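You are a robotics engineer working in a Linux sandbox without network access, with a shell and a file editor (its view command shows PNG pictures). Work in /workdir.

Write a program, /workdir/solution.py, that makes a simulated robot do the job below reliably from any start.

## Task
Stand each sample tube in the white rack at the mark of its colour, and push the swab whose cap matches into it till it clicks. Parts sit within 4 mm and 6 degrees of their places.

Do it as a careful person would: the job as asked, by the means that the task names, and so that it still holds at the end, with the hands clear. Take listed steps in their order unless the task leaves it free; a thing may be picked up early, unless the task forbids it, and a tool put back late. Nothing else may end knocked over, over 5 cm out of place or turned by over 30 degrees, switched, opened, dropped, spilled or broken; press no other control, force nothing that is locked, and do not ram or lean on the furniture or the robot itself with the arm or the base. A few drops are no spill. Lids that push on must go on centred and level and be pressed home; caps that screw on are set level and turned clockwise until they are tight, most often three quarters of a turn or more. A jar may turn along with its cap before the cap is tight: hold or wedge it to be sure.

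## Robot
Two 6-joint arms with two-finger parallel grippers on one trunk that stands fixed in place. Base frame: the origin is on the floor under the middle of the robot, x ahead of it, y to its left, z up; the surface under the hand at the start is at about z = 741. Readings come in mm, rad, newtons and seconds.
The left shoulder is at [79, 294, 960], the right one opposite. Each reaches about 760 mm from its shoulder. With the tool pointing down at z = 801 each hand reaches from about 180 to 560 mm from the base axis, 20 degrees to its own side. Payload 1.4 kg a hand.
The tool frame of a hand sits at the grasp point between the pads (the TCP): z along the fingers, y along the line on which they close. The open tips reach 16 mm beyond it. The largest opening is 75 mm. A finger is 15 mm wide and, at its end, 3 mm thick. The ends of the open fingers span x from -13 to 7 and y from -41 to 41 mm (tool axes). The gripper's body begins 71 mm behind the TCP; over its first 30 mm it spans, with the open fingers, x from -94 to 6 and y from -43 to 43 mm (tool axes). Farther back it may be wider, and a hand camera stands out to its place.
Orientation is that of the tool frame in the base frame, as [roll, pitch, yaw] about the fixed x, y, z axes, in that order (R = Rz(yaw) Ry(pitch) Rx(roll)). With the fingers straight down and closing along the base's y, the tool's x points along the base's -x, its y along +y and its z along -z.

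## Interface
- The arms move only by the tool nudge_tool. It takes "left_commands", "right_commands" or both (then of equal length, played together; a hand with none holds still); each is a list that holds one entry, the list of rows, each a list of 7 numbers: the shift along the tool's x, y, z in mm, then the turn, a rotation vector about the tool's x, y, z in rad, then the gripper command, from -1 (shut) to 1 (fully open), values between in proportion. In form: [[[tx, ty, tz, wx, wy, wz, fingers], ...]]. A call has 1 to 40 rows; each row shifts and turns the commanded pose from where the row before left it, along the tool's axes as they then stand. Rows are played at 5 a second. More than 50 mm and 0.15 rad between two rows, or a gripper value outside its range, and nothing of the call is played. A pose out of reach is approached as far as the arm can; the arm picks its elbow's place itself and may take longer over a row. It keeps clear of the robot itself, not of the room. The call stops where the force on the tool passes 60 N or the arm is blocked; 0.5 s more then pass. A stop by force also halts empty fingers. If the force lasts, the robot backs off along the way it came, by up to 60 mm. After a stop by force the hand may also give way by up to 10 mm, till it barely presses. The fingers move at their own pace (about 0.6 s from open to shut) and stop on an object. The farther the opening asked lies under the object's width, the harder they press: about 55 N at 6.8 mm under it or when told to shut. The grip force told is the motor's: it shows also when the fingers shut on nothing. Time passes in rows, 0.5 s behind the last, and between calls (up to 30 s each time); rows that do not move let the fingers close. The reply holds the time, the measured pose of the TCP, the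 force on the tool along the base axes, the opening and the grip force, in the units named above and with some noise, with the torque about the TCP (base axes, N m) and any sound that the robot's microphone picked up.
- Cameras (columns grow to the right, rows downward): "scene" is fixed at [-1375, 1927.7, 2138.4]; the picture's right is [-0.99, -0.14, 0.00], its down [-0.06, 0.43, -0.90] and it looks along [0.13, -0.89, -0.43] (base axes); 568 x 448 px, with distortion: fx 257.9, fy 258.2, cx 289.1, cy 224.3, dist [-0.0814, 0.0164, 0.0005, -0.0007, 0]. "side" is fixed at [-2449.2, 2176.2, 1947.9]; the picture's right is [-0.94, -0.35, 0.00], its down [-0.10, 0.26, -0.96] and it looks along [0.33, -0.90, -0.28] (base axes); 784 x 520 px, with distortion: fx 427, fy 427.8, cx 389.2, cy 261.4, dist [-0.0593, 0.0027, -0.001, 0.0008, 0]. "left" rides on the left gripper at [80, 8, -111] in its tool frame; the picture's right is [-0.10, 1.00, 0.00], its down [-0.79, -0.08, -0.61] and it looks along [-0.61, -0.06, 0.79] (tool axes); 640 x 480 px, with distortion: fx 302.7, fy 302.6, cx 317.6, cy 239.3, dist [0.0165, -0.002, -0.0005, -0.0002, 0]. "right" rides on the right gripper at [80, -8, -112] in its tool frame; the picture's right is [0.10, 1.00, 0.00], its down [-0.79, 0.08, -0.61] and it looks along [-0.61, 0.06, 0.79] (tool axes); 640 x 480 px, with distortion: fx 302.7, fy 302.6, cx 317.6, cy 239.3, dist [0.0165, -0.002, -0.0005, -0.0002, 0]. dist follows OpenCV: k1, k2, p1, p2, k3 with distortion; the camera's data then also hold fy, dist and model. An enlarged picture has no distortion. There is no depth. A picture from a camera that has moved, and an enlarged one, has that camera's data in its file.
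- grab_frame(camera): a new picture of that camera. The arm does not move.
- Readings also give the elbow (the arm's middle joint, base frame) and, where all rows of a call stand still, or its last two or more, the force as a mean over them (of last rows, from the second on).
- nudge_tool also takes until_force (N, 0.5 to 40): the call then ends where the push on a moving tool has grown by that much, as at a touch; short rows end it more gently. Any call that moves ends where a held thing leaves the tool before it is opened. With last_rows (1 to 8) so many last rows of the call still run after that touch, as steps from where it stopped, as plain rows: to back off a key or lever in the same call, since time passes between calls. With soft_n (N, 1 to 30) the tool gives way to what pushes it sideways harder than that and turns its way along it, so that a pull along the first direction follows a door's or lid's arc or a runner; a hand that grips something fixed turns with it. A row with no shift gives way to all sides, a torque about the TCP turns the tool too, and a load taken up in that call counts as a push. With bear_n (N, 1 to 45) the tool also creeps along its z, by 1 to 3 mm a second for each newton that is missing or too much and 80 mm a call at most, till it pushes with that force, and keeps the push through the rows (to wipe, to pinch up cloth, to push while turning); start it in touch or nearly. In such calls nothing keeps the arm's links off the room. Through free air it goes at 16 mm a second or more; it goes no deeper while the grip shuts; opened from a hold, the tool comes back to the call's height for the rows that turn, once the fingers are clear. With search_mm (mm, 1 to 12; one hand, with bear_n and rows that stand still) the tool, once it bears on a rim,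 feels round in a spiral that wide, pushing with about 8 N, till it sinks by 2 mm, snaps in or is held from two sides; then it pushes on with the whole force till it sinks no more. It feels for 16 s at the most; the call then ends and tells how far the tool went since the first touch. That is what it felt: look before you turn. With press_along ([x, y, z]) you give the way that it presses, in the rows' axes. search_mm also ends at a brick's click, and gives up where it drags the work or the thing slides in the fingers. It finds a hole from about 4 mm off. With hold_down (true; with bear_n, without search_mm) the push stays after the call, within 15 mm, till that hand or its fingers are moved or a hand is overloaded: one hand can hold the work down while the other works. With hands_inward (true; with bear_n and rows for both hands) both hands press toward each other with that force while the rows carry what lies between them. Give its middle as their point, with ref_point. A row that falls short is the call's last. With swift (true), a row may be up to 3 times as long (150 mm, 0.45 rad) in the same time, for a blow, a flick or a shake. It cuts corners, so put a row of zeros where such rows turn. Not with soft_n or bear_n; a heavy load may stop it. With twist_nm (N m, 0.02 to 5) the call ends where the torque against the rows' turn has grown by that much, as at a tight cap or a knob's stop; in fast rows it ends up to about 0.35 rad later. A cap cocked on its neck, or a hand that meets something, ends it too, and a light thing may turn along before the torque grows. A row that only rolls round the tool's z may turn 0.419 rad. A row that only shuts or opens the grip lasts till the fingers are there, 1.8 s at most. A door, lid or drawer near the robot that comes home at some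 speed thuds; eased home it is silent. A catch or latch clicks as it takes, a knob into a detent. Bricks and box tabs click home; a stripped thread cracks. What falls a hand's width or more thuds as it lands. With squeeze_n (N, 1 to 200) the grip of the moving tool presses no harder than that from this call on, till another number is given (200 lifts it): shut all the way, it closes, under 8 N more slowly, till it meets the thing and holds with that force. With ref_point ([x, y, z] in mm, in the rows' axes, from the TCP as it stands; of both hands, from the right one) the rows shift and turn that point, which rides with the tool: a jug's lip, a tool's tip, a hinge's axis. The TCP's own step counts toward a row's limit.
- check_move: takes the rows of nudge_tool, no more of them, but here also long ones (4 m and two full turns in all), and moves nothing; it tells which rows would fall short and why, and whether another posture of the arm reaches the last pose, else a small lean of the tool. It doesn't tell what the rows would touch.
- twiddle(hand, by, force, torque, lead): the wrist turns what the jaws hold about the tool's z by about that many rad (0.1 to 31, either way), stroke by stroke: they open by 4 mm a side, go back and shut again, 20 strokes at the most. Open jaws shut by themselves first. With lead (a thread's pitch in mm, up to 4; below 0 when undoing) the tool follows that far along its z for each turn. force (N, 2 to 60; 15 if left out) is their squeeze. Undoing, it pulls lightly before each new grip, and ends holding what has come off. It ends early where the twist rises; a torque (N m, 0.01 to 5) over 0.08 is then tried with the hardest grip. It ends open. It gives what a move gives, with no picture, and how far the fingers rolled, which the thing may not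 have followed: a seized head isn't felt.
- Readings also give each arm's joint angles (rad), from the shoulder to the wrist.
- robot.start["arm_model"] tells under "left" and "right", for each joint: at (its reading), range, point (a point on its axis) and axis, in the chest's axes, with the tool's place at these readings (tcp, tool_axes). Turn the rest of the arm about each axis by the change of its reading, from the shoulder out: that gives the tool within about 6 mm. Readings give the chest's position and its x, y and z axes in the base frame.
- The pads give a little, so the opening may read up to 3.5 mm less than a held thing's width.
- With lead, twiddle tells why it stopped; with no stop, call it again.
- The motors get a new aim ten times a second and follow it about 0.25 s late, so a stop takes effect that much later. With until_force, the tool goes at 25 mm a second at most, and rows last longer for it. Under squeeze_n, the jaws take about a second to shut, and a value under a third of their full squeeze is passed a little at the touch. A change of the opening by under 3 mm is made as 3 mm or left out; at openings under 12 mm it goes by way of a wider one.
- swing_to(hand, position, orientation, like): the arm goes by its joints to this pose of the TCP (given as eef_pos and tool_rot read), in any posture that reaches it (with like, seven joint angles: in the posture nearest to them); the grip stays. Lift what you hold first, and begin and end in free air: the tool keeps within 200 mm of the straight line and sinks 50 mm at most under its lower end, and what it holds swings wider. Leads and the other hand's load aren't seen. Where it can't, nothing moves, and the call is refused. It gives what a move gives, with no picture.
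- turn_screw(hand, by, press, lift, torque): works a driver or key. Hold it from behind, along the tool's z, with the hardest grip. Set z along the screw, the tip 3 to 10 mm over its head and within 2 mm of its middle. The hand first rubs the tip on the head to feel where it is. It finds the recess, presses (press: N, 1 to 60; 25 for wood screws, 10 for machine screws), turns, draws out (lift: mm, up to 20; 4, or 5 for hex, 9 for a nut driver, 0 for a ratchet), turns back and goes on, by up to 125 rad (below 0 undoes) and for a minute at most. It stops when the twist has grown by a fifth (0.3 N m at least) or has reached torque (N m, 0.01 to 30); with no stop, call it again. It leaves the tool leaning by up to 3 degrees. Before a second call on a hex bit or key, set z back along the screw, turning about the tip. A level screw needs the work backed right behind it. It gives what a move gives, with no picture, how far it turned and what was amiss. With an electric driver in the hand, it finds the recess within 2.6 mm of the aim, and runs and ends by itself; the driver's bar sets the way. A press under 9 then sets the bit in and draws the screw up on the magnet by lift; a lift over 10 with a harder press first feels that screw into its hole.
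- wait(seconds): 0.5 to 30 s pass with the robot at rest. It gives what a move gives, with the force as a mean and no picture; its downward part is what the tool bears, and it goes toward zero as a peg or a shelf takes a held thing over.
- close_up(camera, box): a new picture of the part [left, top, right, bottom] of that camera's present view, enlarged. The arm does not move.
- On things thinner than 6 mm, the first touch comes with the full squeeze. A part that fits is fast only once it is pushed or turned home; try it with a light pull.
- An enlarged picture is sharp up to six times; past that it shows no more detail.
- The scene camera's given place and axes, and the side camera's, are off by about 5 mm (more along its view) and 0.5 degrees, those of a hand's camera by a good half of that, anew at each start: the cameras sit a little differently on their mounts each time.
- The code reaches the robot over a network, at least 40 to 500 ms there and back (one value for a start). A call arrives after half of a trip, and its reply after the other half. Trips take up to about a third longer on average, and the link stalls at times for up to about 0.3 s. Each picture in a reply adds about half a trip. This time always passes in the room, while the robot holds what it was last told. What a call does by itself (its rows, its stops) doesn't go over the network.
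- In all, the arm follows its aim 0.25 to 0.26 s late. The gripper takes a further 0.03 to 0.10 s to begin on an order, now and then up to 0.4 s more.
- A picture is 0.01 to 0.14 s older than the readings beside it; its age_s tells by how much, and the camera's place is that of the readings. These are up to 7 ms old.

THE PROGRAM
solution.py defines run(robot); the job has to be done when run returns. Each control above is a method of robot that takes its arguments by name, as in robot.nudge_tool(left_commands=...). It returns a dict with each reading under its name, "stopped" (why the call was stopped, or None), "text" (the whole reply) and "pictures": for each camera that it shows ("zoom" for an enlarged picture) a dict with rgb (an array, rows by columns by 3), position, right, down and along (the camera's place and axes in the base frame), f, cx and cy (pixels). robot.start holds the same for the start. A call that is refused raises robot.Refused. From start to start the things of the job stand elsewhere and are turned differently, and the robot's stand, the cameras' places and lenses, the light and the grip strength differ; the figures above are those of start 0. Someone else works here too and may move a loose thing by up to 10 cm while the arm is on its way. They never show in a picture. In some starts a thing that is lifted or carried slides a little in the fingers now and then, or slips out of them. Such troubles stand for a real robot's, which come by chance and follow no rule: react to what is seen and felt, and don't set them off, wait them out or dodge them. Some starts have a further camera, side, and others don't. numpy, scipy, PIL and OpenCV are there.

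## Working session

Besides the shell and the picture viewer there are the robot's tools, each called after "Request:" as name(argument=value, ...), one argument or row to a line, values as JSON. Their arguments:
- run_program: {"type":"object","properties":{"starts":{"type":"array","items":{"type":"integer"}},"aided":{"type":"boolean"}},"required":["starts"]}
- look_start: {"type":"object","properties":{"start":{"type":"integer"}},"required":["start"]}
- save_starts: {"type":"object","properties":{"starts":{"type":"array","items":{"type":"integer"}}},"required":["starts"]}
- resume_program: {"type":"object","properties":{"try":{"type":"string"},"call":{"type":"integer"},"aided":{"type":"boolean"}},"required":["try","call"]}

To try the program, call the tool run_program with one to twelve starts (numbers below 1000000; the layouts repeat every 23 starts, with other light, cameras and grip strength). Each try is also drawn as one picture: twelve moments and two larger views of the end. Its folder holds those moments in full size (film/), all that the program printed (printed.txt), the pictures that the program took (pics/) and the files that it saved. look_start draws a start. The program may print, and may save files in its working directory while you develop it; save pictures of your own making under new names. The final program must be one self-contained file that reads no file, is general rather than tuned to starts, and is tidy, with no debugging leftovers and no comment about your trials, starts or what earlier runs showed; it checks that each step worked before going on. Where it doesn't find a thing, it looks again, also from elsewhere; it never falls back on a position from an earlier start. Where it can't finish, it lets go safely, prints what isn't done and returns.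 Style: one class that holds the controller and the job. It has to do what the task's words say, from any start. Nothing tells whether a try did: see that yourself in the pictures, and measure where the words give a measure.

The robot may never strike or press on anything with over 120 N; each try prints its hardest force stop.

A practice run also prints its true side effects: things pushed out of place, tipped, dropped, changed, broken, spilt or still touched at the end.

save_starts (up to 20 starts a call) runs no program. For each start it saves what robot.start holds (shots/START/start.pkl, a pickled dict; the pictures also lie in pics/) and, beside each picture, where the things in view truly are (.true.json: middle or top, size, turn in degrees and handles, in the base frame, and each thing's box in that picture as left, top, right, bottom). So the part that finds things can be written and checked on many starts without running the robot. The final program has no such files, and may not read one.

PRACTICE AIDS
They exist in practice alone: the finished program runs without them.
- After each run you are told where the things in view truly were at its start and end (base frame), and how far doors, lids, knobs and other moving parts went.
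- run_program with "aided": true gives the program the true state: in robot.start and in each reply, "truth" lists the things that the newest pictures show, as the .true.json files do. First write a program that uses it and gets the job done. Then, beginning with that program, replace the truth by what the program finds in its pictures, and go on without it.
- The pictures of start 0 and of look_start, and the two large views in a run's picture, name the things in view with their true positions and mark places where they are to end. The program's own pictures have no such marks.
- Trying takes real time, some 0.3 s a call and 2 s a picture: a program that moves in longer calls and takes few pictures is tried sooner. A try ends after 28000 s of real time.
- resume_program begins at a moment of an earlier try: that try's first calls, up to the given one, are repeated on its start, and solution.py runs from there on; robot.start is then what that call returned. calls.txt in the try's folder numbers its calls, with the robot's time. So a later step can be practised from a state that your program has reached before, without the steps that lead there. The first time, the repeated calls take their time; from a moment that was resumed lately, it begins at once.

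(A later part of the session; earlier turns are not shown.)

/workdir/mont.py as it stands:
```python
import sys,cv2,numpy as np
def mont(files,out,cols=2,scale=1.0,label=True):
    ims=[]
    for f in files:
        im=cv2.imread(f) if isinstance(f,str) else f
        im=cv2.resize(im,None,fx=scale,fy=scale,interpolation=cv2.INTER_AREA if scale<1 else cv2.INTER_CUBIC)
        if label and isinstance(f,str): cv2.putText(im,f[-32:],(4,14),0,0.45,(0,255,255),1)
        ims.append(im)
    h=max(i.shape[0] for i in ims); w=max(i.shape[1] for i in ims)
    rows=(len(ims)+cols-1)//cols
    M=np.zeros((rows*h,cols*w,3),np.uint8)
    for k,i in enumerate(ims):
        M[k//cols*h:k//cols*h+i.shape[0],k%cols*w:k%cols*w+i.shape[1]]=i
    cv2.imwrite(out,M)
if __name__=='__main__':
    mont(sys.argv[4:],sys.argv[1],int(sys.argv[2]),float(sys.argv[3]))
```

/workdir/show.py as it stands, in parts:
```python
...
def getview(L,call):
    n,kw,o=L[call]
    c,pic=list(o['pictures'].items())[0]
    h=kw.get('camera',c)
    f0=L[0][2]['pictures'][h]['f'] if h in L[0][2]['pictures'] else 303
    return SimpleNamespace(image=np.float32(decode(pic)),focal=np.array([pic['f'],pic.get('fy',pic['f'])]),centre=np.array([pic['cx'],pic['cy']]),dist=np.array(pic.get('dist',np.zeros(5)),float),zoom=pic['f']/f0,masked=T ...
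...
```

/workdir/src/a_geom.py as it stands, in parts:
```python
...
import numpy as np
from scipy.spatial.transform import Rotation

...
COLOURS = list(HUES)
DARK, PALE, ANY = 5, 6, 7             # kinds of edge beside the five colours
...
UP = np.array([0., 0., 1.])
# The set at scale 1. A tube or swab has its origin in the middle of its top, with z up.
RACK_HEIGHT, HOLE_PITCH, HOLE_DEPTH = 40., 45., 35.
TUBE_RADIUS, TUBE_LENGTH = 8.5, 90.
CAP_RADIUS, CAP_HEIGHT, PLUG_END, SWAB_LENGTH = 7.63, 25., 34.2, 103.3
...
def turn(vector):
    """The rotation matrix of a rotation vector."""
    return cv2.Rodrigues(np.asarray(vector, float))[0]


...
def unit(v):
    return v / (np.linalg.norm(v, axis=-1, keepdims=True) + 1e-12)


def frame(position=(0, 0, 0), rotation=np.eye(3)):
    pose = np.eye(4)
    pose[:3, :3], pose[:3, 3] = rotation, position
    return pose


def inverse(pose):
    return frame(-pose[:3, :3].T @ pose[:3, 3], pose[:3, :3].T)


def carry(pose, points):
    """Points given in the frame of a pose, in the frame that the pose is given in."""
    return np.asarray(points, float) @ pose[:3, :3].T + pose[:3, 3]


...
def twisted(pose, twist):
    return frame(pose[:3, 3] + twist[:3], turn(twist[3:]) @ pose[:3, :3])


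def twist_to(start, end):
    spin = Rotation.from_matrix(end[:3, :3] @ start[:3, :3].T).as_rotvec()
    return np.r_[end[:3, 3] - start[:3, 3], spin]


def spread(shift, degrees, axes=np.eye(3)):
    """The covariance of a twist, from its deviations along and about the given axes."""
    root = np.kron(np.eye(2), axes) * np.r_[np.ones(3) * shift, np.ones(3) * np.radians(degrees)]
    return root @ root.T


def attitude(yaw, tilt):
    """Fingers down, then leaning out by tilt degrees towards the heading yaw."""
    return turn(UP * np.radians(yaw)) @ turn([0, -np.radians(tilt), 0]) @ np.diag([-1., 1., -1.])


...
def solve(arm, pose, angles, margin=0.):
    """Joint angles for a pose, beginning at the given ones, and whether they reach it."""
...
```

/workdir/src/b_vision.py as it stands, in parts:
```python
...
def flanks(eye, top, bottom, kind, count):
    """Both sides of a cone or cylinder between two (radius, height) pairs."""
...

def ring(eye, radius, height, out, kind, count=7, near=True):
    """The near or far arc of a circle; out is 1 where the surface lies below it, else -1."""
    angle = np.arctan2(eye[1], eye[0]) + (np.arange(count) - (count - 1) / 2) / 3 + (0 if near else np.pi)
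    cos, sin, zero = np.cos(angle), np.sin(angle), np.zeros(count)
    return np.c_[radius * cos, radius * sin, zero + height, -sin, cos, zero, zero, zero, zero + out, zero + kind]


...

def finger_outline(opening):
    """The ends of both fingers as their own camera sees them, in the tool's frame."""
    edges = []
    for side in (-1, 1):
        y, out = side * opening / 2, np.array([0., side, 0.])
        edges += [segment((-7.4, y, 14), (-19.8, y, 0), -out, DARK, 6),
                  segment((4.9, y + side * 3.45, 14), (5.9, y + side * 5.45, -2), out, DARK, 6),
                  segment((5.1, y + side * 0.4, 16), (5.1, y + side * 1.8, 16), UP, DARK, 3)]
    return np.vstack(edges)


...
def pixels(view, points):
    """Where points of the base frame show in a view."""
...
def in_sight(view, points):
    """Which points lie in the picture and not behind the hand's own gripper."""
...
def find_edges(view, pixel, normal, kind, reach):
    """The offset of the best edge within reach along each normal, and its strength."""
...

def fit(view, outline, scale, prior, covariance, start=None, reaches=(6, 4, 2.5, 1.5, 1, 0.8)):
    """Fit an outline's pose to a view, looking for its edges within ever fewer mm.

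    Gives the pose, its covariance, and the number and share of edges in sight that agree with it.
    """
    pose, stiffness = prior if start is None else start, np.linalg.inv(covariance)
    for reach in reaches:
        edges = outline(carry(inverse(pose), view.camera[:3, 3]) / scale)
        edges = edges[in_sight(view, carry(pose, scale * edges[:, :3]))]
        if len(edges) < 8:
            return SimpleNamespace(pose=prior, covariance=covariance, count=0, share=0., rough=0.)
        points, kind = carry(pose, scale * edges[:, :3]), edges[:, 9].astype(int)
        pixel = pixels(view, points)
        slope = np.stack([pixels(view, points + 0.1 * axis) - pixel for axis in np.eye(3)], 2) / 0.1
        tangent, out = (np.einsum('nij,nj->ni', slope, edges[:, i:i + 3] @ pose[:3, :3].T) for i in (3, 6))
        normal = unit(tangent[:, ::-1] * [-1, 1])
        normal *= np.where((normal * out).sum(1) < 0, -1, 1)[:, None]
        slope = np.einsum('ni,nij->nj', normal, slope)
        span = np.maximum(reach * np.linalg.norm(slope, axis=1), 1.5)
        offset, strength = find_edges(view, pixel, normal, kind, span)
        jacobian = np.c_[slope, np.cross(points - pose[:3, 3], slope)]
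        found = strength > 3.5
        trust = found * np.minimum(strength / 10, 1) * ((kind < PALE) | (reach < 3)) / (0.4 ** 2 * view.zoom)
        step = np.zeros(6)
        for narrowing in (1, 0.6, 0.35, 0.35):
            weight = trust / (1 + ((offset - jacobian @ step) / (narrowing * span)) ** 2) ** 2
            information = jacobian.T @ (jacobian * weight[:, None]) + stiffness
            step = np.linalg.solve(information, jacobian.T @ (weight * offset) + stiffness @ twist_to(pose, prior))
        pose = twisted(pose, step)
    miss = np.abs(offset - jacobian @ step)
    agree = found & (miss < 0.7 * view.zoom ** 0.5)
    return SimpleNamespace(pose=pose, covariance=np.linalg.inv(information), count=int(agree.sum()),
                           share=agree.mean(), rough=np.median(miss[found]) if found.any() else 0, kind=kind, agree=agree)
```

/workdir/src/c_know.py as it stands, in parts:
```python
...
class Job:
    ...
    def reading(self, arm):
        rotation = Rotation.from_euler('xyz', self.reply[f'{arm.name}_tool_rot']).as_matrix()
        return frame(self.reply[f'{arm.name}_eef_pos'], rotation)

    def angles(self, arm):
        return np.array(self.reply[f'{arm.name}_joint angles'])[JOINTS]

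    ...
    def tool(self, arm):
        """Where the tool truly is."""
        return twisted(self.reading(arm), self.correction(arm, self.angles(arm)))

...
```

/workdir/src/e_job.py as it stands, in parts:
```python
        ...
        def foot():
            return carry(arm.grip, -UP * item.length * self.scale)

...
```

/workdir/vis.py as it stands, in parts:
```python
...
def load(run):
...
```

```bash
cd /workdir && cut -c1-200 runs/011_start50/notes.txt; python - <<'EOF'
import pickle
L=pickle.load(open('/workdir/runs/011_start50/log.pkl','rb'))
print([i for i,l in enumerate(L) if l[2]['pictures']])
EOF
```

```text
[3 400s] p 5 [ 0.7   0.7  -1.9   0.37 -0.35 -0.07] [ -9.24  -9.35 -16.36  -2.85   2.78   0.16] [-4.05, -4.81, 5.93] [-0.05, -0.01, 0.02] 15.4
[4 402s] p 8 [ 1.3  -0.2  -3.    0.55 -0.5  -0.08] [-15.02 -15.25 -25.71  -4.56   4.46   0.25] [0.28, 0.34, 11.51] [-0.09, 0.13, 0.0] 15.4
[5 403s] p 11 [-0.4  -0.2  -4.8   0.48 -0.41  0.14] [-20.98 -21.33 -34.69  -6.26   6.13   0.33] [0.88, -0.02, 14.51] [-0.09, 0.17, 0.01] 15.4
[7 405s] p 14 [-0.9  -1.1  -6.5  -0.04  0.04  0.17] [-27.09 -27.61 -43.3   -7.97   7.81   0.4 ] [-2.32, -3.33, 16.19] [-0.01, 0.04, 0.03] 15.4
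[8 406s] p 17 [-0.5  -1.8  -7.6  -0.25  0.16  0.09] [-33.36 -34.05 -51.53  -9.67   9.5    0.47] [-2.71, -3.14, 19.5] [0.0, 0.08, -0.01] 15.4
[9 408s] p 20 [ -1.7   -3.5  -11.    -0.52   0.45   0.09] [-39.76 -40.66 -59.37 -11.37  11.18   0.54] [-1.42, -1.26, 21.87] [-0.12, 0.08, 0.01] 15.4
[11 409s] p 23 [ -2.2   -4.1  -14.2   -0.96   0.82   0.11] [-46.3  -47.41 -66.81 -13.06  12.87   0.59] [-1.72, -1.83, 23.37] [0.02, -0.04, 0.0] 15.4
[12 411s] p 26 [ -3.8   -5.5  -18.4   -1.52   1.31   0.09] [-52.95 -54.3  -73.84 -14.76  14.56   0.64] [0.75, 0.51, 24.29] [-0.04, 0.03, 0.03] 15.4
[13 412s] p 29 [ -3.7   -5.8  -19.7   -1.5    1.41   0.12] [-59.71 -61.31 -80.46 -16.45  16.25   0.69] [-2.15, -2.41, 26.79] [0.12, -0.06, -0.02] 15.4
[15 414s] p 32 [ -4.7   -5.7  -20.6   -1.66   1.57   0.17] [-66.56 -68.43 -86.67 -18.14  17.95   0.72] [1.45, 1.13, 30.22] [-0.02, -0.01, 0.02] 15.4
[16 416s] p 35 [ -5.9   -5.2  -21.7   -1.73   1.66   0.17] [-73.5  -75.65 -92.45 -19.83  19.65   0.76] [0.79, 0.95, 32.35] [0.1, -0.06, 0.03] 15.4
[17 417s] reply ['heard: snap', 'stops so far: 1', 'stopped in row 4 (right hand): the arm was blocked; the commanded pose is now the measured one'] stopped in row 4 (right hand): the arm was blocked;
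[17 417s] p 38 [-0.4  -0.6  -5.9   0.18  0.08 -0.24] [-73.5  -75.65 -92.45 -19.83  19.65   0.76] [1.66, 1.57, 36.6] [-0.19, 0.32, -0.01] 15.4
[19 419s] reply ['stops so far: 1'] None
[19 419s] p 41 [ 1.6   0.3  -7.   -0.07  0.24 -0.21] [ -87.57  -90.32 -102.73  -23.2    23.05    0.8 ] [-6.77, -7.56, 19.84] [-0.3, 0.36, 0.04] 15.4
[20 420s] reply ['stops so far: 1'] None
[20 420s] p 44 [ 1.9   0.7  -8.1  -0.4   0.56 -0.14] [ -94.69  -97.74 -107.23  -24.88   24.75    0.81] [-5.81, -6.16, 22.61] [-0.27, 0.39, 0.04] 15.4
[21 422s] reply ['stops so far: 1'] None
[21 422s] p 47 [  0.6   -1.3  -13.7   -1.17   1.17  -0.2 ] [-101.84 -105.21 -111.29  -26.56   26.46    0.81] [-5.35, -5.5, 25.21] [-0.15, 0.21, 0.04] 15.4
[25 428s] reply ['stops so far: 1'] None
[2, 6, 10, 14, 18, 22, 23, 24, 26]
```

```bash
cd /workdir && cat > t22.py <<'EOF'
exec(open('off.py').read())
class R: pass
run=sys.argv[1]; a,b=int(sys.argv[2]),int(sys.argv[3])
L=pickle.load(open(f'runs/{run}/log.pkl','rb'))
r=R(); r.start=L[0][2]; job=Job(r); prev={}
for i,(n,kw,o) in enumerate(L):
    if n!='nudge_tool':
        if a<=i<=b: print(i,n)
        continue
    job.reply=o
    for arm in job.arms:
        if arm.name+'_commands' in kw and a<=i<=b:
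            cmd=prev[arm.name][0]; rows=kw[arm.name+'_commands'][0]
            for row in rows: cmd=cmd@frame(row[:3],turn(row[3:6]))
            q=prev[arm.name][1]; q0=solve(arm,prev[arm.name][0],q)[0]
            print(i,len(rows),'cmd',(twist_to(prev[arm.name][0],cmd)*[1,1,1,57,57,57]).round(1),'got',(twist_to(prev[arm.name][0],job.reading(arm))*[1,1,1,57,57,57]).round(1),'dqc',(1000*(solve(arm,cmd,q)[0]-q0)).round().astype(int),'dq',(1000*(job.angles(arm)-q)).round().astype(int),o[arm.name+'_ft_force'])
        prev[arm.name]=job.reading(arm),job.angles(arm)
EOF
python t22.py 009_start50 62 77; python t22.py 009_start50 108 121
```

```text
62 1 cmd [ 0.8  1.6 -1.2 -0.1 -0.1  0.1] got [ 0.   1.2 -0.2  0.1  0.1  0.2] dqc [-6  2  4 -7 -4 -3] dq [-4  0  0 -2  0  0] [1.8, -0.5, -0.8]
63 20 cmd [ 100.7 -263.4  -65.7   -0.4    1.1   -1.7] got [  97.1 -264.4  -67.3   -0.3    1.9   -2.6] dqc [ 551  799 -863  129  220  476] dq [ 553  799 -861  136  209  464] [5.0, -4.3, 0.2]
64 3 cmd [ 2.8 -0.5  4.9 -0.1 -0.9  0.7] got [ 0.9  0.3  2.5 -0.  -0.5  0.7] dqc [ 1 -4 -9  1 12 10] dq [ 0 -3  0  0 11 12] [0.7, -0.3, -2.3]
65 3 cmd [ 1.9 -0.8  2.   0.   0.   0. ] got [ 5.7 -3.   8.2 -0.7 -1.2  0.1] dqc [ -1   9 -24  14   0  -1] dq [  0   1 -29   4   0   0] [-4.6, 4.0, -0.5]
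66 4 cmd [-4.8  2.9 -5.8  0.   0.   0. ] got [-7.3  5.2 -9.6  0.7  0.9  0. ] dqc [  1 -27  69 -42   0   1] dq [  0 -19  64 -26   1   0] [6.7, -4.6, -0.1]
67 3 cmd [ 3.5 -3.1  4.   0.   0.   0. ] got [ 6.3 -4.3  9.1 -0.7 -1.  -0. ] dqc [  1  21 -51  31   0   1] dq [  0   9 -43  12   2   0] [-5.8, 5.5, -2.1]
68 3 cmd [-4.   2.  -5.2  0.   0.   0. ] got [ -6.8   3.5 -10.9   0.8   1.   -0.1] dqc [  1 -20  56 -35   1   1] dq [  2  -7  48 -19   0   0] [5.7, -4.1, 0.3]
69 3 cmd [ 4.  -2.5  5.8  0.   0.   0. ] got [ 7.1 -4.1 11.7 -0.8 -1.  -0. ] dqc [  0  19 -57  37   0   0] dq [  0  10 -57  26   0   0] [-6.1, 5.1, -0.6]
70 3 cmd [-4.3  2.7 -6.   0.   0.   0. ] got [ -7.4   4.2 -11.4   0.8   1.   -0. ] dqc [  0 -24  65 -41   0   0] dq [  0 -12  59 -26   0   0] [6.4, -4.2, 0.1]
71 close_up
72 4 cmd [ 3.8 -4.3 -9.   0.   0.   0. ] got [ 3.  -4.4 -4.9 -0.2 -0.3  0. ] dqc [  3  31 -18 -12   1   3] dq [  5  19 -14 -13   4   4] [-5.2, 4.2, -0.7]
73 3 cmd [ 0.5  0.6 -4.2  0.   0.   0. ] got [ 1.6 -0.3 -3.1 -0.  -0.1  0. ] dqc [ -1   2  13 -15  -1  -1] dq [-1  7  2 -8  0  0] [-4.8, 4.1, -0.5]
74 3 cmd [-1.   0.8 -0.9  0.   0.   0. ] got [-1.8  0.9 -4.6  0.2  0.2  0.2] dqc [ 0 -6 14 -8  0  0] dq [  0  -1  19 -13   0   0] [5.6, -3.0, -0.1]
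75 3 cmd [ 0.5 -0.1  2.8  0.   0.   0. ] got [ 1.8 -1.6  3.1 -0.4 -0.3 -0.1] dqc [  0   0 -12  11   0   0] dq [  1   0 -10   0   0   0] [-2.3, 1.9, -1.9]
76 3 cmd [-1.3  1.6  0.3  0.   0.   0. ] got [-0.9  1.6 -1.2  0.2  0.2  0.1] dqc [-1 -9 15 -6 -1 -1] dq [-1 -2  7  0  0  0] [6.5, -4.7, 0.2]
77 close_up
108 6 cmd [ 0.2  0.  22.7  0.   0.   0. ] got [ 2.9 -2.2 20.7 -0.3 -0.4 -0. ] dqc [  0 -12 -70  81   0   0] dq [  0  -4 -75  68   0   0] [-2.7, 1.7, -1.5]
109 3 cmd [-3.4  2.   2.   1.   0.5 -0. ] got [-2.7  1.8  2.6  0.9  0.4  0.1] dqc [  3  -1 -12  30   8  -2] dq [  4   0 -16  32   9   0] [-1.5, 0.9, -0.5]
110 close_up
111 5 cmd [ -0.3  -0.9 -16.6   0.    0.    0. ] got [ -3.4   2.1 -16.8   0.5   0.6  -0.1] dqc [  2   9  50 -59   1   2] dq [  1   2  60 -47   0   0] [0.6, -0.8, 0.4]
112 3 cmd [ 3.5 -3.   0.2  0.   0.   0. ] got [ 5.9 -4.5  2.2 -0.6 -0.8  0.1] dqc [  0  23 -41  18   0   0] dq [  0  17 -35  -2   0   0] [-6.8, 6.0, -0.4]
113 3 cmd [-3.5  2.4 -2.2  0.   0.   0. ] got [-4.2  3.1 -6.3  0.5  0.7 -0. ] dqc [  1 -20  44 -24   0   1] dq [ 0 -5 31 -9  0  0] [6.0, -4.8, 1.3]
114 3 cmd [ 1.5 -1.4  4.2  0.   0.   0. ] got [ 3.3 -2.6  8.4 -0.5 -0.6  0. ] dqc [  1   7 -30  22   1   1] dq [  0   0 -30  16   0   0] [-4.8, 4.8, -0.9]
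115 3 cmd [-2.4  1.7 -4.2  0.   0.   0. ] got [-4.3  2.8 -8.   0.5  0.6  0.1] dqc [  0 -13  39 -26   0   0] dq [  0  -5  37 -19   0   2] [6.0, -5.0, 1.9]
116 3 cmd [ 2.6 -1.6  3.9  0.   0.   0. ] got [ 4.9 -3.7  8.3 -0.7 -0.9  0. ] dqc [ -1  12 -37  24   0  -1] dq [  0   4 -33  12   0   0] [-0.4, 0.2, 0.7]
117 3 cmd [-3.3  2.9 -4.6  0.   0.   0. ] got [-5.5  4.7 -8.4  0.5  0.7 -0. ] dqc [  0 -20  53 -33   0   0] dq [  0 -13  52 -25   0   2] [5.6, -4.5, 0.0]
118 close_up
119 3 cmd [ 1.9 -3.1  5.1  0.   0.   0. ] got [ 3.  -3.4  8.2 -0.4 -0.6 -0. ] dqc [  2  13 -44  31   1   2] dq [  2   6 -38  21   2   0] [-5.8, 5.2, -1.1]
120 3 cmd [-1.4  0.5 -2.6  0.   0.   0. ] got [-1.4  0.4 -1.9  0.3  0.3 -0. ] dqc [  1  -5  19 -14   0   1] dq [ 0 -2  5  0  0  0] [1.9, -0.4, 0.7]
121 close_up
```

```bash
cd /workdir && cp -r src tmp/src_v1 && python - <<'EOF'
import re
def sub(f,a,b,n=1):
    s=open(f).read(); assert s.count(a)>=1,(f,a); open(f,'w').write(s.replace(a,b) if n==0 else s.replace(a,b,n))
def between(f,a,b,new):
    s=open(f).read(); i=s.index(a); j=s.index(b,i) if b else len(s); open(f,'w').write(s[:i]+new+s[j:])
open('ed.py','w').write('''def sub(f,a,b):
    f='src/'+F[f]; s=open(f).read(); assert s.count(a)==1,(f,a,s.count(a)); open(f,'w').write(s.replace(a,b))
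def between(f,a,b,new):
    f='src/'+F[f]; s=open(f).read(); i=s.index(a); j=s.index(b,i) if b else len(s); open(f,'w').write(s[:i]+new+s[j:])
import os
F={n[0]:n for n in os.listdir('src') if n.endswith('.py')}
''')
sub('src/a_geom.py','40., 45., 35.','40., 45., 34.')
between('src/b_vision.py','def ring(','def finger_outline','''def ring(eye, radius, height, out, kind, angles=np.linspace(-1, 1, 7)):
    """An arc of a circle, at angles from its nearest point; out is 1 where the surface lies below it, else -1."""
    angle = np.arctan2(eye[1], eye[0]) + np.asarray(angles)
    cos, sin, zero = np.cos(angle), np.sin(angle), 0 * angle
    return np.c_[radius * cos, radius * sin, zero + height, -sin, cos, zero, zero, zero, zero + out, zero + kind]


def end(eye, circles, out, kind, count=7):
    """The rim that bounds a rounded end, out of its (radius, height) circles; out is 1 at the top."""
    rise = (eye[2] - circles[0][1]) / np.hypot(*eye[:2])
    radius, height = max(circles, key=lambda circle: circle[0] * abs(rise) + circle[1] * out)
    return ring(eye, radius, height, out, kind, np.linspace(-1, 1, count) * (count - 1) / 6 + np.pi * (rise * out > 0))


def tube_outline(eye, colour, free):
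    """A tube's band and label; of a free one, which no hole hides, also the foot."""
    kind, band = COLOURS.index(colour), TUBE_RADIUS + 0.05
    edges = [flanks(eye, (band, -6.2), (band, -28), kind, 7), flanks(eye, (band, -28), (band, -51), ANY, 4),
             ring(eye, band, -6.2, 1, kind), ring(eye, band, -28, -1, kind)]
    if free:
        edges += [ring(eye, band, -51.9, -1, ANY), flanks(eye, (8.42, -53), (8.42, -87), ANY, 6),
                  end(eye, [(8.35, -88.1), (6.5, -TUBE_LENGTH)], -1, ANY)]
    return np.vstack(edges)


def swab_outline(eye, colour, free):
    """A swab's cap; of a free one, which no hole hides, also the plug, the stick and the bud."""
    kind, flange = COLOURS.index(colour), 8.74
    glancing = eye[2] < 0.45 * np.hypot(*eye[:2])           # the top then mirrors the room
    edges = [flanks(eye, (CAP_RADIUS, -1.5), (CAP_RADIUS, -17), kind, 6),
             flanks(eye, (flange, -21.3), (flange, -CAP_HEIGHT), kind, 3),
             end(eye, [(CAP_RADIUS, -1.1), (6.53, 0)], 1, ANY if glancing else kind, 5)]
    if not free:
        return np.vstack(edges + [ring(eye, flange, -CAP_HEIGHT, -1, kind, np.linspace(-1.2, 1.2, 9))])
    return np.vstack(edges + [ring(eye, flange, -CAP_HEIGHT, -1, kind, (-1.2, -1, -0.8, 0.8, 1, 1.2)),
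                              end(eye, [(5.25, -30.6), (3.6, -PLUG_END)], -1, kind, 5),
                              flanks(eye, (1.27, -42), (1.27, -85), ANY, 5), ring(eye, 1.4, -87, 1, PALE, (-0.2, 0, 0.2)),
                              flanks(eye, (2.7, -93), (2.7, -99), ANY, 3), end(eye, [(1.4, -SWAB_LENGTH)], -1, ANY, 3)])


''')
between('src/b_vision.py','def fit(',None,'''def fit(view, outline, scale, prior, covariance, start=None, reaches=(6, 4, 2.5, 1.5, 1, 0.8)):
    """Fit an outline's pose to a view, looking for its edges within ever fewer mm.

    A seventh unknown takes up how far blur carries all edges outward.
    Gives the pose, its covariance, and the number and share of edges in sight that agree with it.
    """
    pose, stiffness = prior if start is None else start, block_diag(np.linalg.inv(covariance), 0.25 ** -2)
    for reach in reaches:
        edges = outline(carry(inverse(pose), view.camera[:3, 3]) / scale)
        edges = edges[in_sight(view, carry(pose, scale * edges[:, :3]))]
        if len(edges) < 8:
            return SimpleNamespace(pose=prior, covariance=covariance, count=0, share=0.)
        points, kind = carry(pose, scale * edges[:, :3]), edges[:, 9].astype(int)
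        pixel = pixels(view, points)
        slope = np.stack([pixels(view, points + 0.1 * axis) - pixel for axis in np.eye(3)], 2) / 0.1
        tangent, out = (np.einsum('nij,nj->ni', slope, edges[:, i:i + 3] @ pose[:3, :3].T) for i in (3, 6))
        normal = unit(tangent[:, ::-1] * [-1, 1])
        normal *= np.where((normal * out).sum(1) < 0, -1, 1)[:, None]
        slope = np.einsum('ni,nij->nj', normal, slope)
        span = np.maximum(reach * np.linalg.norm(slope, axis=1), 1.5)
        offset, strength = find_edges(view, pixel, normal, kind, span)
        jacobian = np.c_[slope, np.cross(points - pose[:3, 3], slope), np.ones(len(slope))]
        found = strength > 3.5
        trust = found * np.minimum(strength / 10, 1) * ((kind < ANY) | (reach < 3)) / (0.4 ** 2 * view.zoom)
        step, pull = np.zeros(7), stiffness[:, :6] @ twist_to(pose, prior)
        for narrowing in (1, 0.6, 0.35, 0.35):
            weight = trust / (1 + ((offset - jacobian @ step) / (narrowing * span)) ** 2) ** 2
            information = jacobian.T @ (jacobian * weight[:, None]) + stiffness
            step = np.linalg.solve(information, jacobian.T @ (weight * offset) + pull)
        pose = twisted(pose, step[:6])
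    agree = found & (np.abs(offset - jacobian @ step) < 0.7 * view.zoom ** 0.5)
    global LAST; LAST = dict(kind=kind, agree=agree, miss=offset - jacobian @ step, bias=step[6], edges=edges, found=found, px=np.linalg.norm(slope, axis=1))  #D
    return SimpleNamespace(pose=pose, covariance=np.linalg.inv(information)[:6, :6], count=agree.sum(), share=agree.mean())
''')
sub('src/a_geom.py','from scipy.spatial','from scipy.linalg import block_diag\nfrom scipy.spatial')
EOF
cat > t23.py <<'EOF'
exec(open('show.py').read().split("if __name__")[0])
import collections
res=collections.defaultdict(list)
for run in ['009_start46','009_start47','009_start50']:
    L=pickle.load(open(f'runs/{run}/log.pkl','rb')); N=pickle.load(open(f'runs/{run}/notes.pkl','rb'))
    tilts={l.split()[3]:int(l.split()[6]) for l in open(f'runs/{run}/notes.txt') if 'PICK' in l and 'swab' in l}
    for n in N:
        if n['tag']=='grip' and n['kind']=='swab' and n['free']:
            v=getview(L,n['call']); v.camera,v.tool,v.opening=n['camera'],n['tool'],n['opening']
            tilt=tilts[n['colour']]; s=n['scale']
            tips = 16 * np.cos(np.radians(tilt)) + 7.6 * np.sin(np.radians(tilt))
            g=frame([-2.5, 0, 0], attitude(0, tilt).T) @ frame(UP * (20*s-tips))
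            ol=partial(swab_outline,colour=n['colour'],free=True); out=[]
            for lean in (0,-3,3,-6,6,-9,9,-12,12,-15,15,-18,18):
                p=v.tool@frame(rotation=turn([0,np.radians(lean),0]))@g
                f=fit(v,ol,s,p,spread([2,1,2],[1.5,3,1.5],v.tool[:3,:3])); H=inverse(v.tool)@f.pose
                out.append((f.count,round(f.share,2),H[:3,3].round(1).tolist(),round(np.degrees(np.arctan2(-H[0,2],-H[2,2])),1),dict(LAST)))
            out.sort(key=lambda o:-o[0]); b=out[0]; alt=[o for o in out if abs(o[3]-b[3])>2]
            print(run[-2:],n['call'],n['colour'],tilt,g[:3,3].round(1),*b[:4],'bias',round(b[4]['bias'],2),'| alt',*(alt[0][:4] if alt else []))
            d=b[4]
            for e,m,px,fo in zip(d['edges'],d['miss'],d['px'],d['found']):
                if fo: res[(round(e[2]),round(np.hypot(*e[:2]),1),round(e[8]))].append(m/px)
for k in sorted(res): print(k,len(res[k]),np.round(np.percentile(res[k],[25,50,75]),2))
EOF
python t23.py
```

```text
46 156 blue 25 [-3.6  0.  -2.3] 36 0.82 [-6.7, 0.3, -1.9] 30.2 bias -0.28 | alt 28 0.55 [1.8, -0.2, -1.8] 10.0
47 157 blue 25 [-3.2  0.  -1.5] 34 0.61 [2.9, 0.0, 1.1] 7.5 bias -0.29 | alt 33 0.73 [-3.2, 0.3, -2.0] 25.4
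47 161 blue 25 [-3.2  0.  -1.5] 35 0.78 [-3.3, 0.1, -1.8] 25.5 bias -0.21 | alt 30 0.6 [2.1, 0.1, 2.2] 8.2
47 168 blue 25 [-3.2  0.  -1.5] 35 0.78 [-3.1, 0.3, -2.1] 25.5 bias -0.23 | alt 34 0.65 [2.3, 0.0, 2.0] 8.0
47 172 blue 25 [-3.2  0.  -1.5] 36 0.77 [-2.0, 0.1, -3.9] 25.1 bias -0.6 | alt 33 0.61 [3.2, -0.0, 1.2] 6.3
47 176 blue 25 [-3.2  0.  -1.5] 34 0.74 [-2.4, 0.2, -3.3] 25.1 bias -0.21 | alt 33 0.61 [2.8, 0.0, 1.6] 7.1
47 221 red 25 [-3.2  0.  -1.5] 33 0.69 [-1.5, -0.1, -3.0] 24.7 bias -0.59 | alt 31 0.55 [4.0, -0.0, 2.6] -0.7
50 183 blue 37 [-4.3  0.  -2.4] 42 0.93 [-5.6, 0.1, -1.6] 37.2 bias -0.19 | alt 29 0.58 [0.4, -0.2, -2.6] 20.9
50 190 blue 37 [-4.3  0.  -2.4] 41 0.89 [-5.5, -0.1, -1.8] 37.2 bias -0.27 | alt 32 0.65 [0.2, -0.2, -2.5] 21.4
50 193 blue 37 [-4.3  0.  -2.4] 41 0.89 [-5.4, -0.1, -1.9] 37.0 bias -0.28 | alt 30 0.6 [-0.2, -0.2, -0.6] 20.8
50 236 red 49 [-5.6  0.  -2.7] 35 0.8 [-6.0, 0.4, -4.1] 48.1 bias -0.22 | alt 33 0.82 [-6.2, 0.3, -4.3] 51.4
50 241 red 49 [-5.6  0.  -2.7] 37 0.95 [-6.4, 0.2, -4.0] 51.6 bias 0.13 | alt 31 0.6 [-0.4, -0.2, -8.5] 32.7
50 246 red 49 [-5.6  0.  -2.7] 38 0.97 [-6.6, 0.2, -3.7] 51.9 bias 0.23 | alt 31 0.56 [1.7, -0.4, -10.1] 28.2
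50 283 green 43 [-4.9  0.  -2.6] 39 0.85 [-3.7, 0.2, -9.3] 44.1 bias -0.06 | alt 31 0.57 [1.3, -0.0, -9.5] 26.4
50 287 green 43 [-4.9  0.  -2.6] 38 0.81 [-4.0, 0.2, -9.0] 44.3 bias 0.05 | alt 31 0.6 [-0.6, -0.0, -10.9] 32.0
50 290 green 43 [-4.9  0.  -2.6] 44 0.96 [-3.8, 0.2, -9.1] 44.2 bias 0.1 | alt 31 0.63 [-2.1, 0.2, -9.2] 32.9
50 295 green 43 [-4.9  0.  -2.6] 37 0.8 [-3.8, 0.2, -9.2] 44.1 bias 0.01 | alt 35 0.71 [-3.4, 0.2, -9.1] 41.3
50 340 purple 31 [-3.9  0.  -2.4] 43 0.93 [-4.1, -0.0, -3.9] 30.2 bias -0.57 | alt 32 0.6 [1.6, -0.1, -0.5] 12.9
(-103, np.float64(1.4), -1) 32 [-0.03  0.01  0.02]
(-98, np.float64(2.7), 0) 32 [-0.09 -0.02  0.07]
(-96, np.float64(2.7), 0) 32 [-0.1  -0.05  0.06]
(-94, np.float64(2.7), 0) 34 [-0.36 -0.14 -0.03]
(-87, np.float64(1.4), 1) 49 [-0.91 -0.61 -0.02]
(-79, np.float64(1.3), 0) 36 [-0.09 -0.04  0.01]
(-71, np.float64(1.3), 0) 36 [-0.12 -0.05 -0.  ]
(-64, np.float64(1.3), 0) 36 [-0.12 -0.05 -0.  ]
(-56, np.float64(1.3), 0) 36 [-0.1  -0.03 -0.  ]
(-48, np.float64(1.3), 0) 36 [-0.08 -0.02  0.01]
(-34, np.float64(3.6), -1) 90 [-0.14 -0.1  -0.06]
(-25, np.float64(8.7), -1) 103 [0.03 0.06 0.12]
(-24, np.float64(8.7), 0) 36 [-0.01  0.03  0.06]
(-23, np.float64(8.7), 0) 36 [-0.04  0.01  0.05]
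(-22, np.float64(8.7), 0) 36 [-0.01  0.03  0.06]
(-15, np.float64(7.6), 0) 31 [0.08 0.16 0.22]
(-13, np.float64(7.6), 0) 16 [0.07 0.12 0.16]
(-10, np.float64(7.6), 0) 7 [0.02 0.03 0.04]
(-8, np.float64(7.6), 0) 2 [-0.01 -0.    0.01]
(-6, np.float64(7.6), 0) 2 [-0.1  -0.09 -0.08]
(-3, np.float64(7.6), 0) 2 [-0.03  0.15  0.32]
(-1, np.float64(7.6), 1) 4 [-0.14 -0.02  0.06]
(0, np.float64(6.5), 1) 60 [-0.04 -0.01  0.01]
```

```bash
cd /workdir && cat > t24.py <<'EOF'
exec(open('show.py').read().split("if __name__")[0])
ims=[]
for run,call,tilt,lean in [('009_start46',156,25,5),('009_start47',161,25,0),('009_start47',221,25,0),('009_start50',283,43,0),('009_start50',295,43,0),('009_start50',236,49,2)]:
    L=pickle.load(open(f'runs/{run}/log.pkl','rb')); N=pickle.load(open(f'runs/{run}/notes.pkl','rb'))
    n=[n for n in N if n['call']==call][0]
    v=getview(L,n['call']); v.camera,v.tool,v.opening=n['camera'],n['tool'],n['opening']; s=n['scale']
    tips = 16 * np.cos(np.radians(tilt)) + 7.6 * np.sin(np.radians(tilt))
    g=frame([-2.5, 0, 0], attitude(0, tilt).T) @ frame(UP * (20*s-tips))
    ol=partial(swab_outline,colour=n['colour'],free=True)
    f=fit(v,ol,s,v.tool@frame(rotation=turn([0,np.radians(lean),0]))@g,spread([2,1,2],[1.5,3,1.5],v.tool[:3,:3]))
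    k=2.3; im=cv2.resize(np.uint8(v.image[:,:,::-1]),None,fx=k,fy=k,interpolation=cv2.INTER_CUBIC)
    for u,a in zip(pixels(v,carry(f.pose,s*LAST['edges'][:,:3])),LAST['agree']):
        cv2.circle(im,tuple(np.round(((u+.5)*k-.5)*16).astype(int).tolist()),20,(0,255,0) if a else (255,0,255),-1,cv2.LINE_AA,4)
    ims.append(im[:int(450*k),int(260*k):int(365*k)])
cv2.imwrite('tmp/s.png',np.hstack(ims))
EOF
python t24.py
```

```text
(no output)
```

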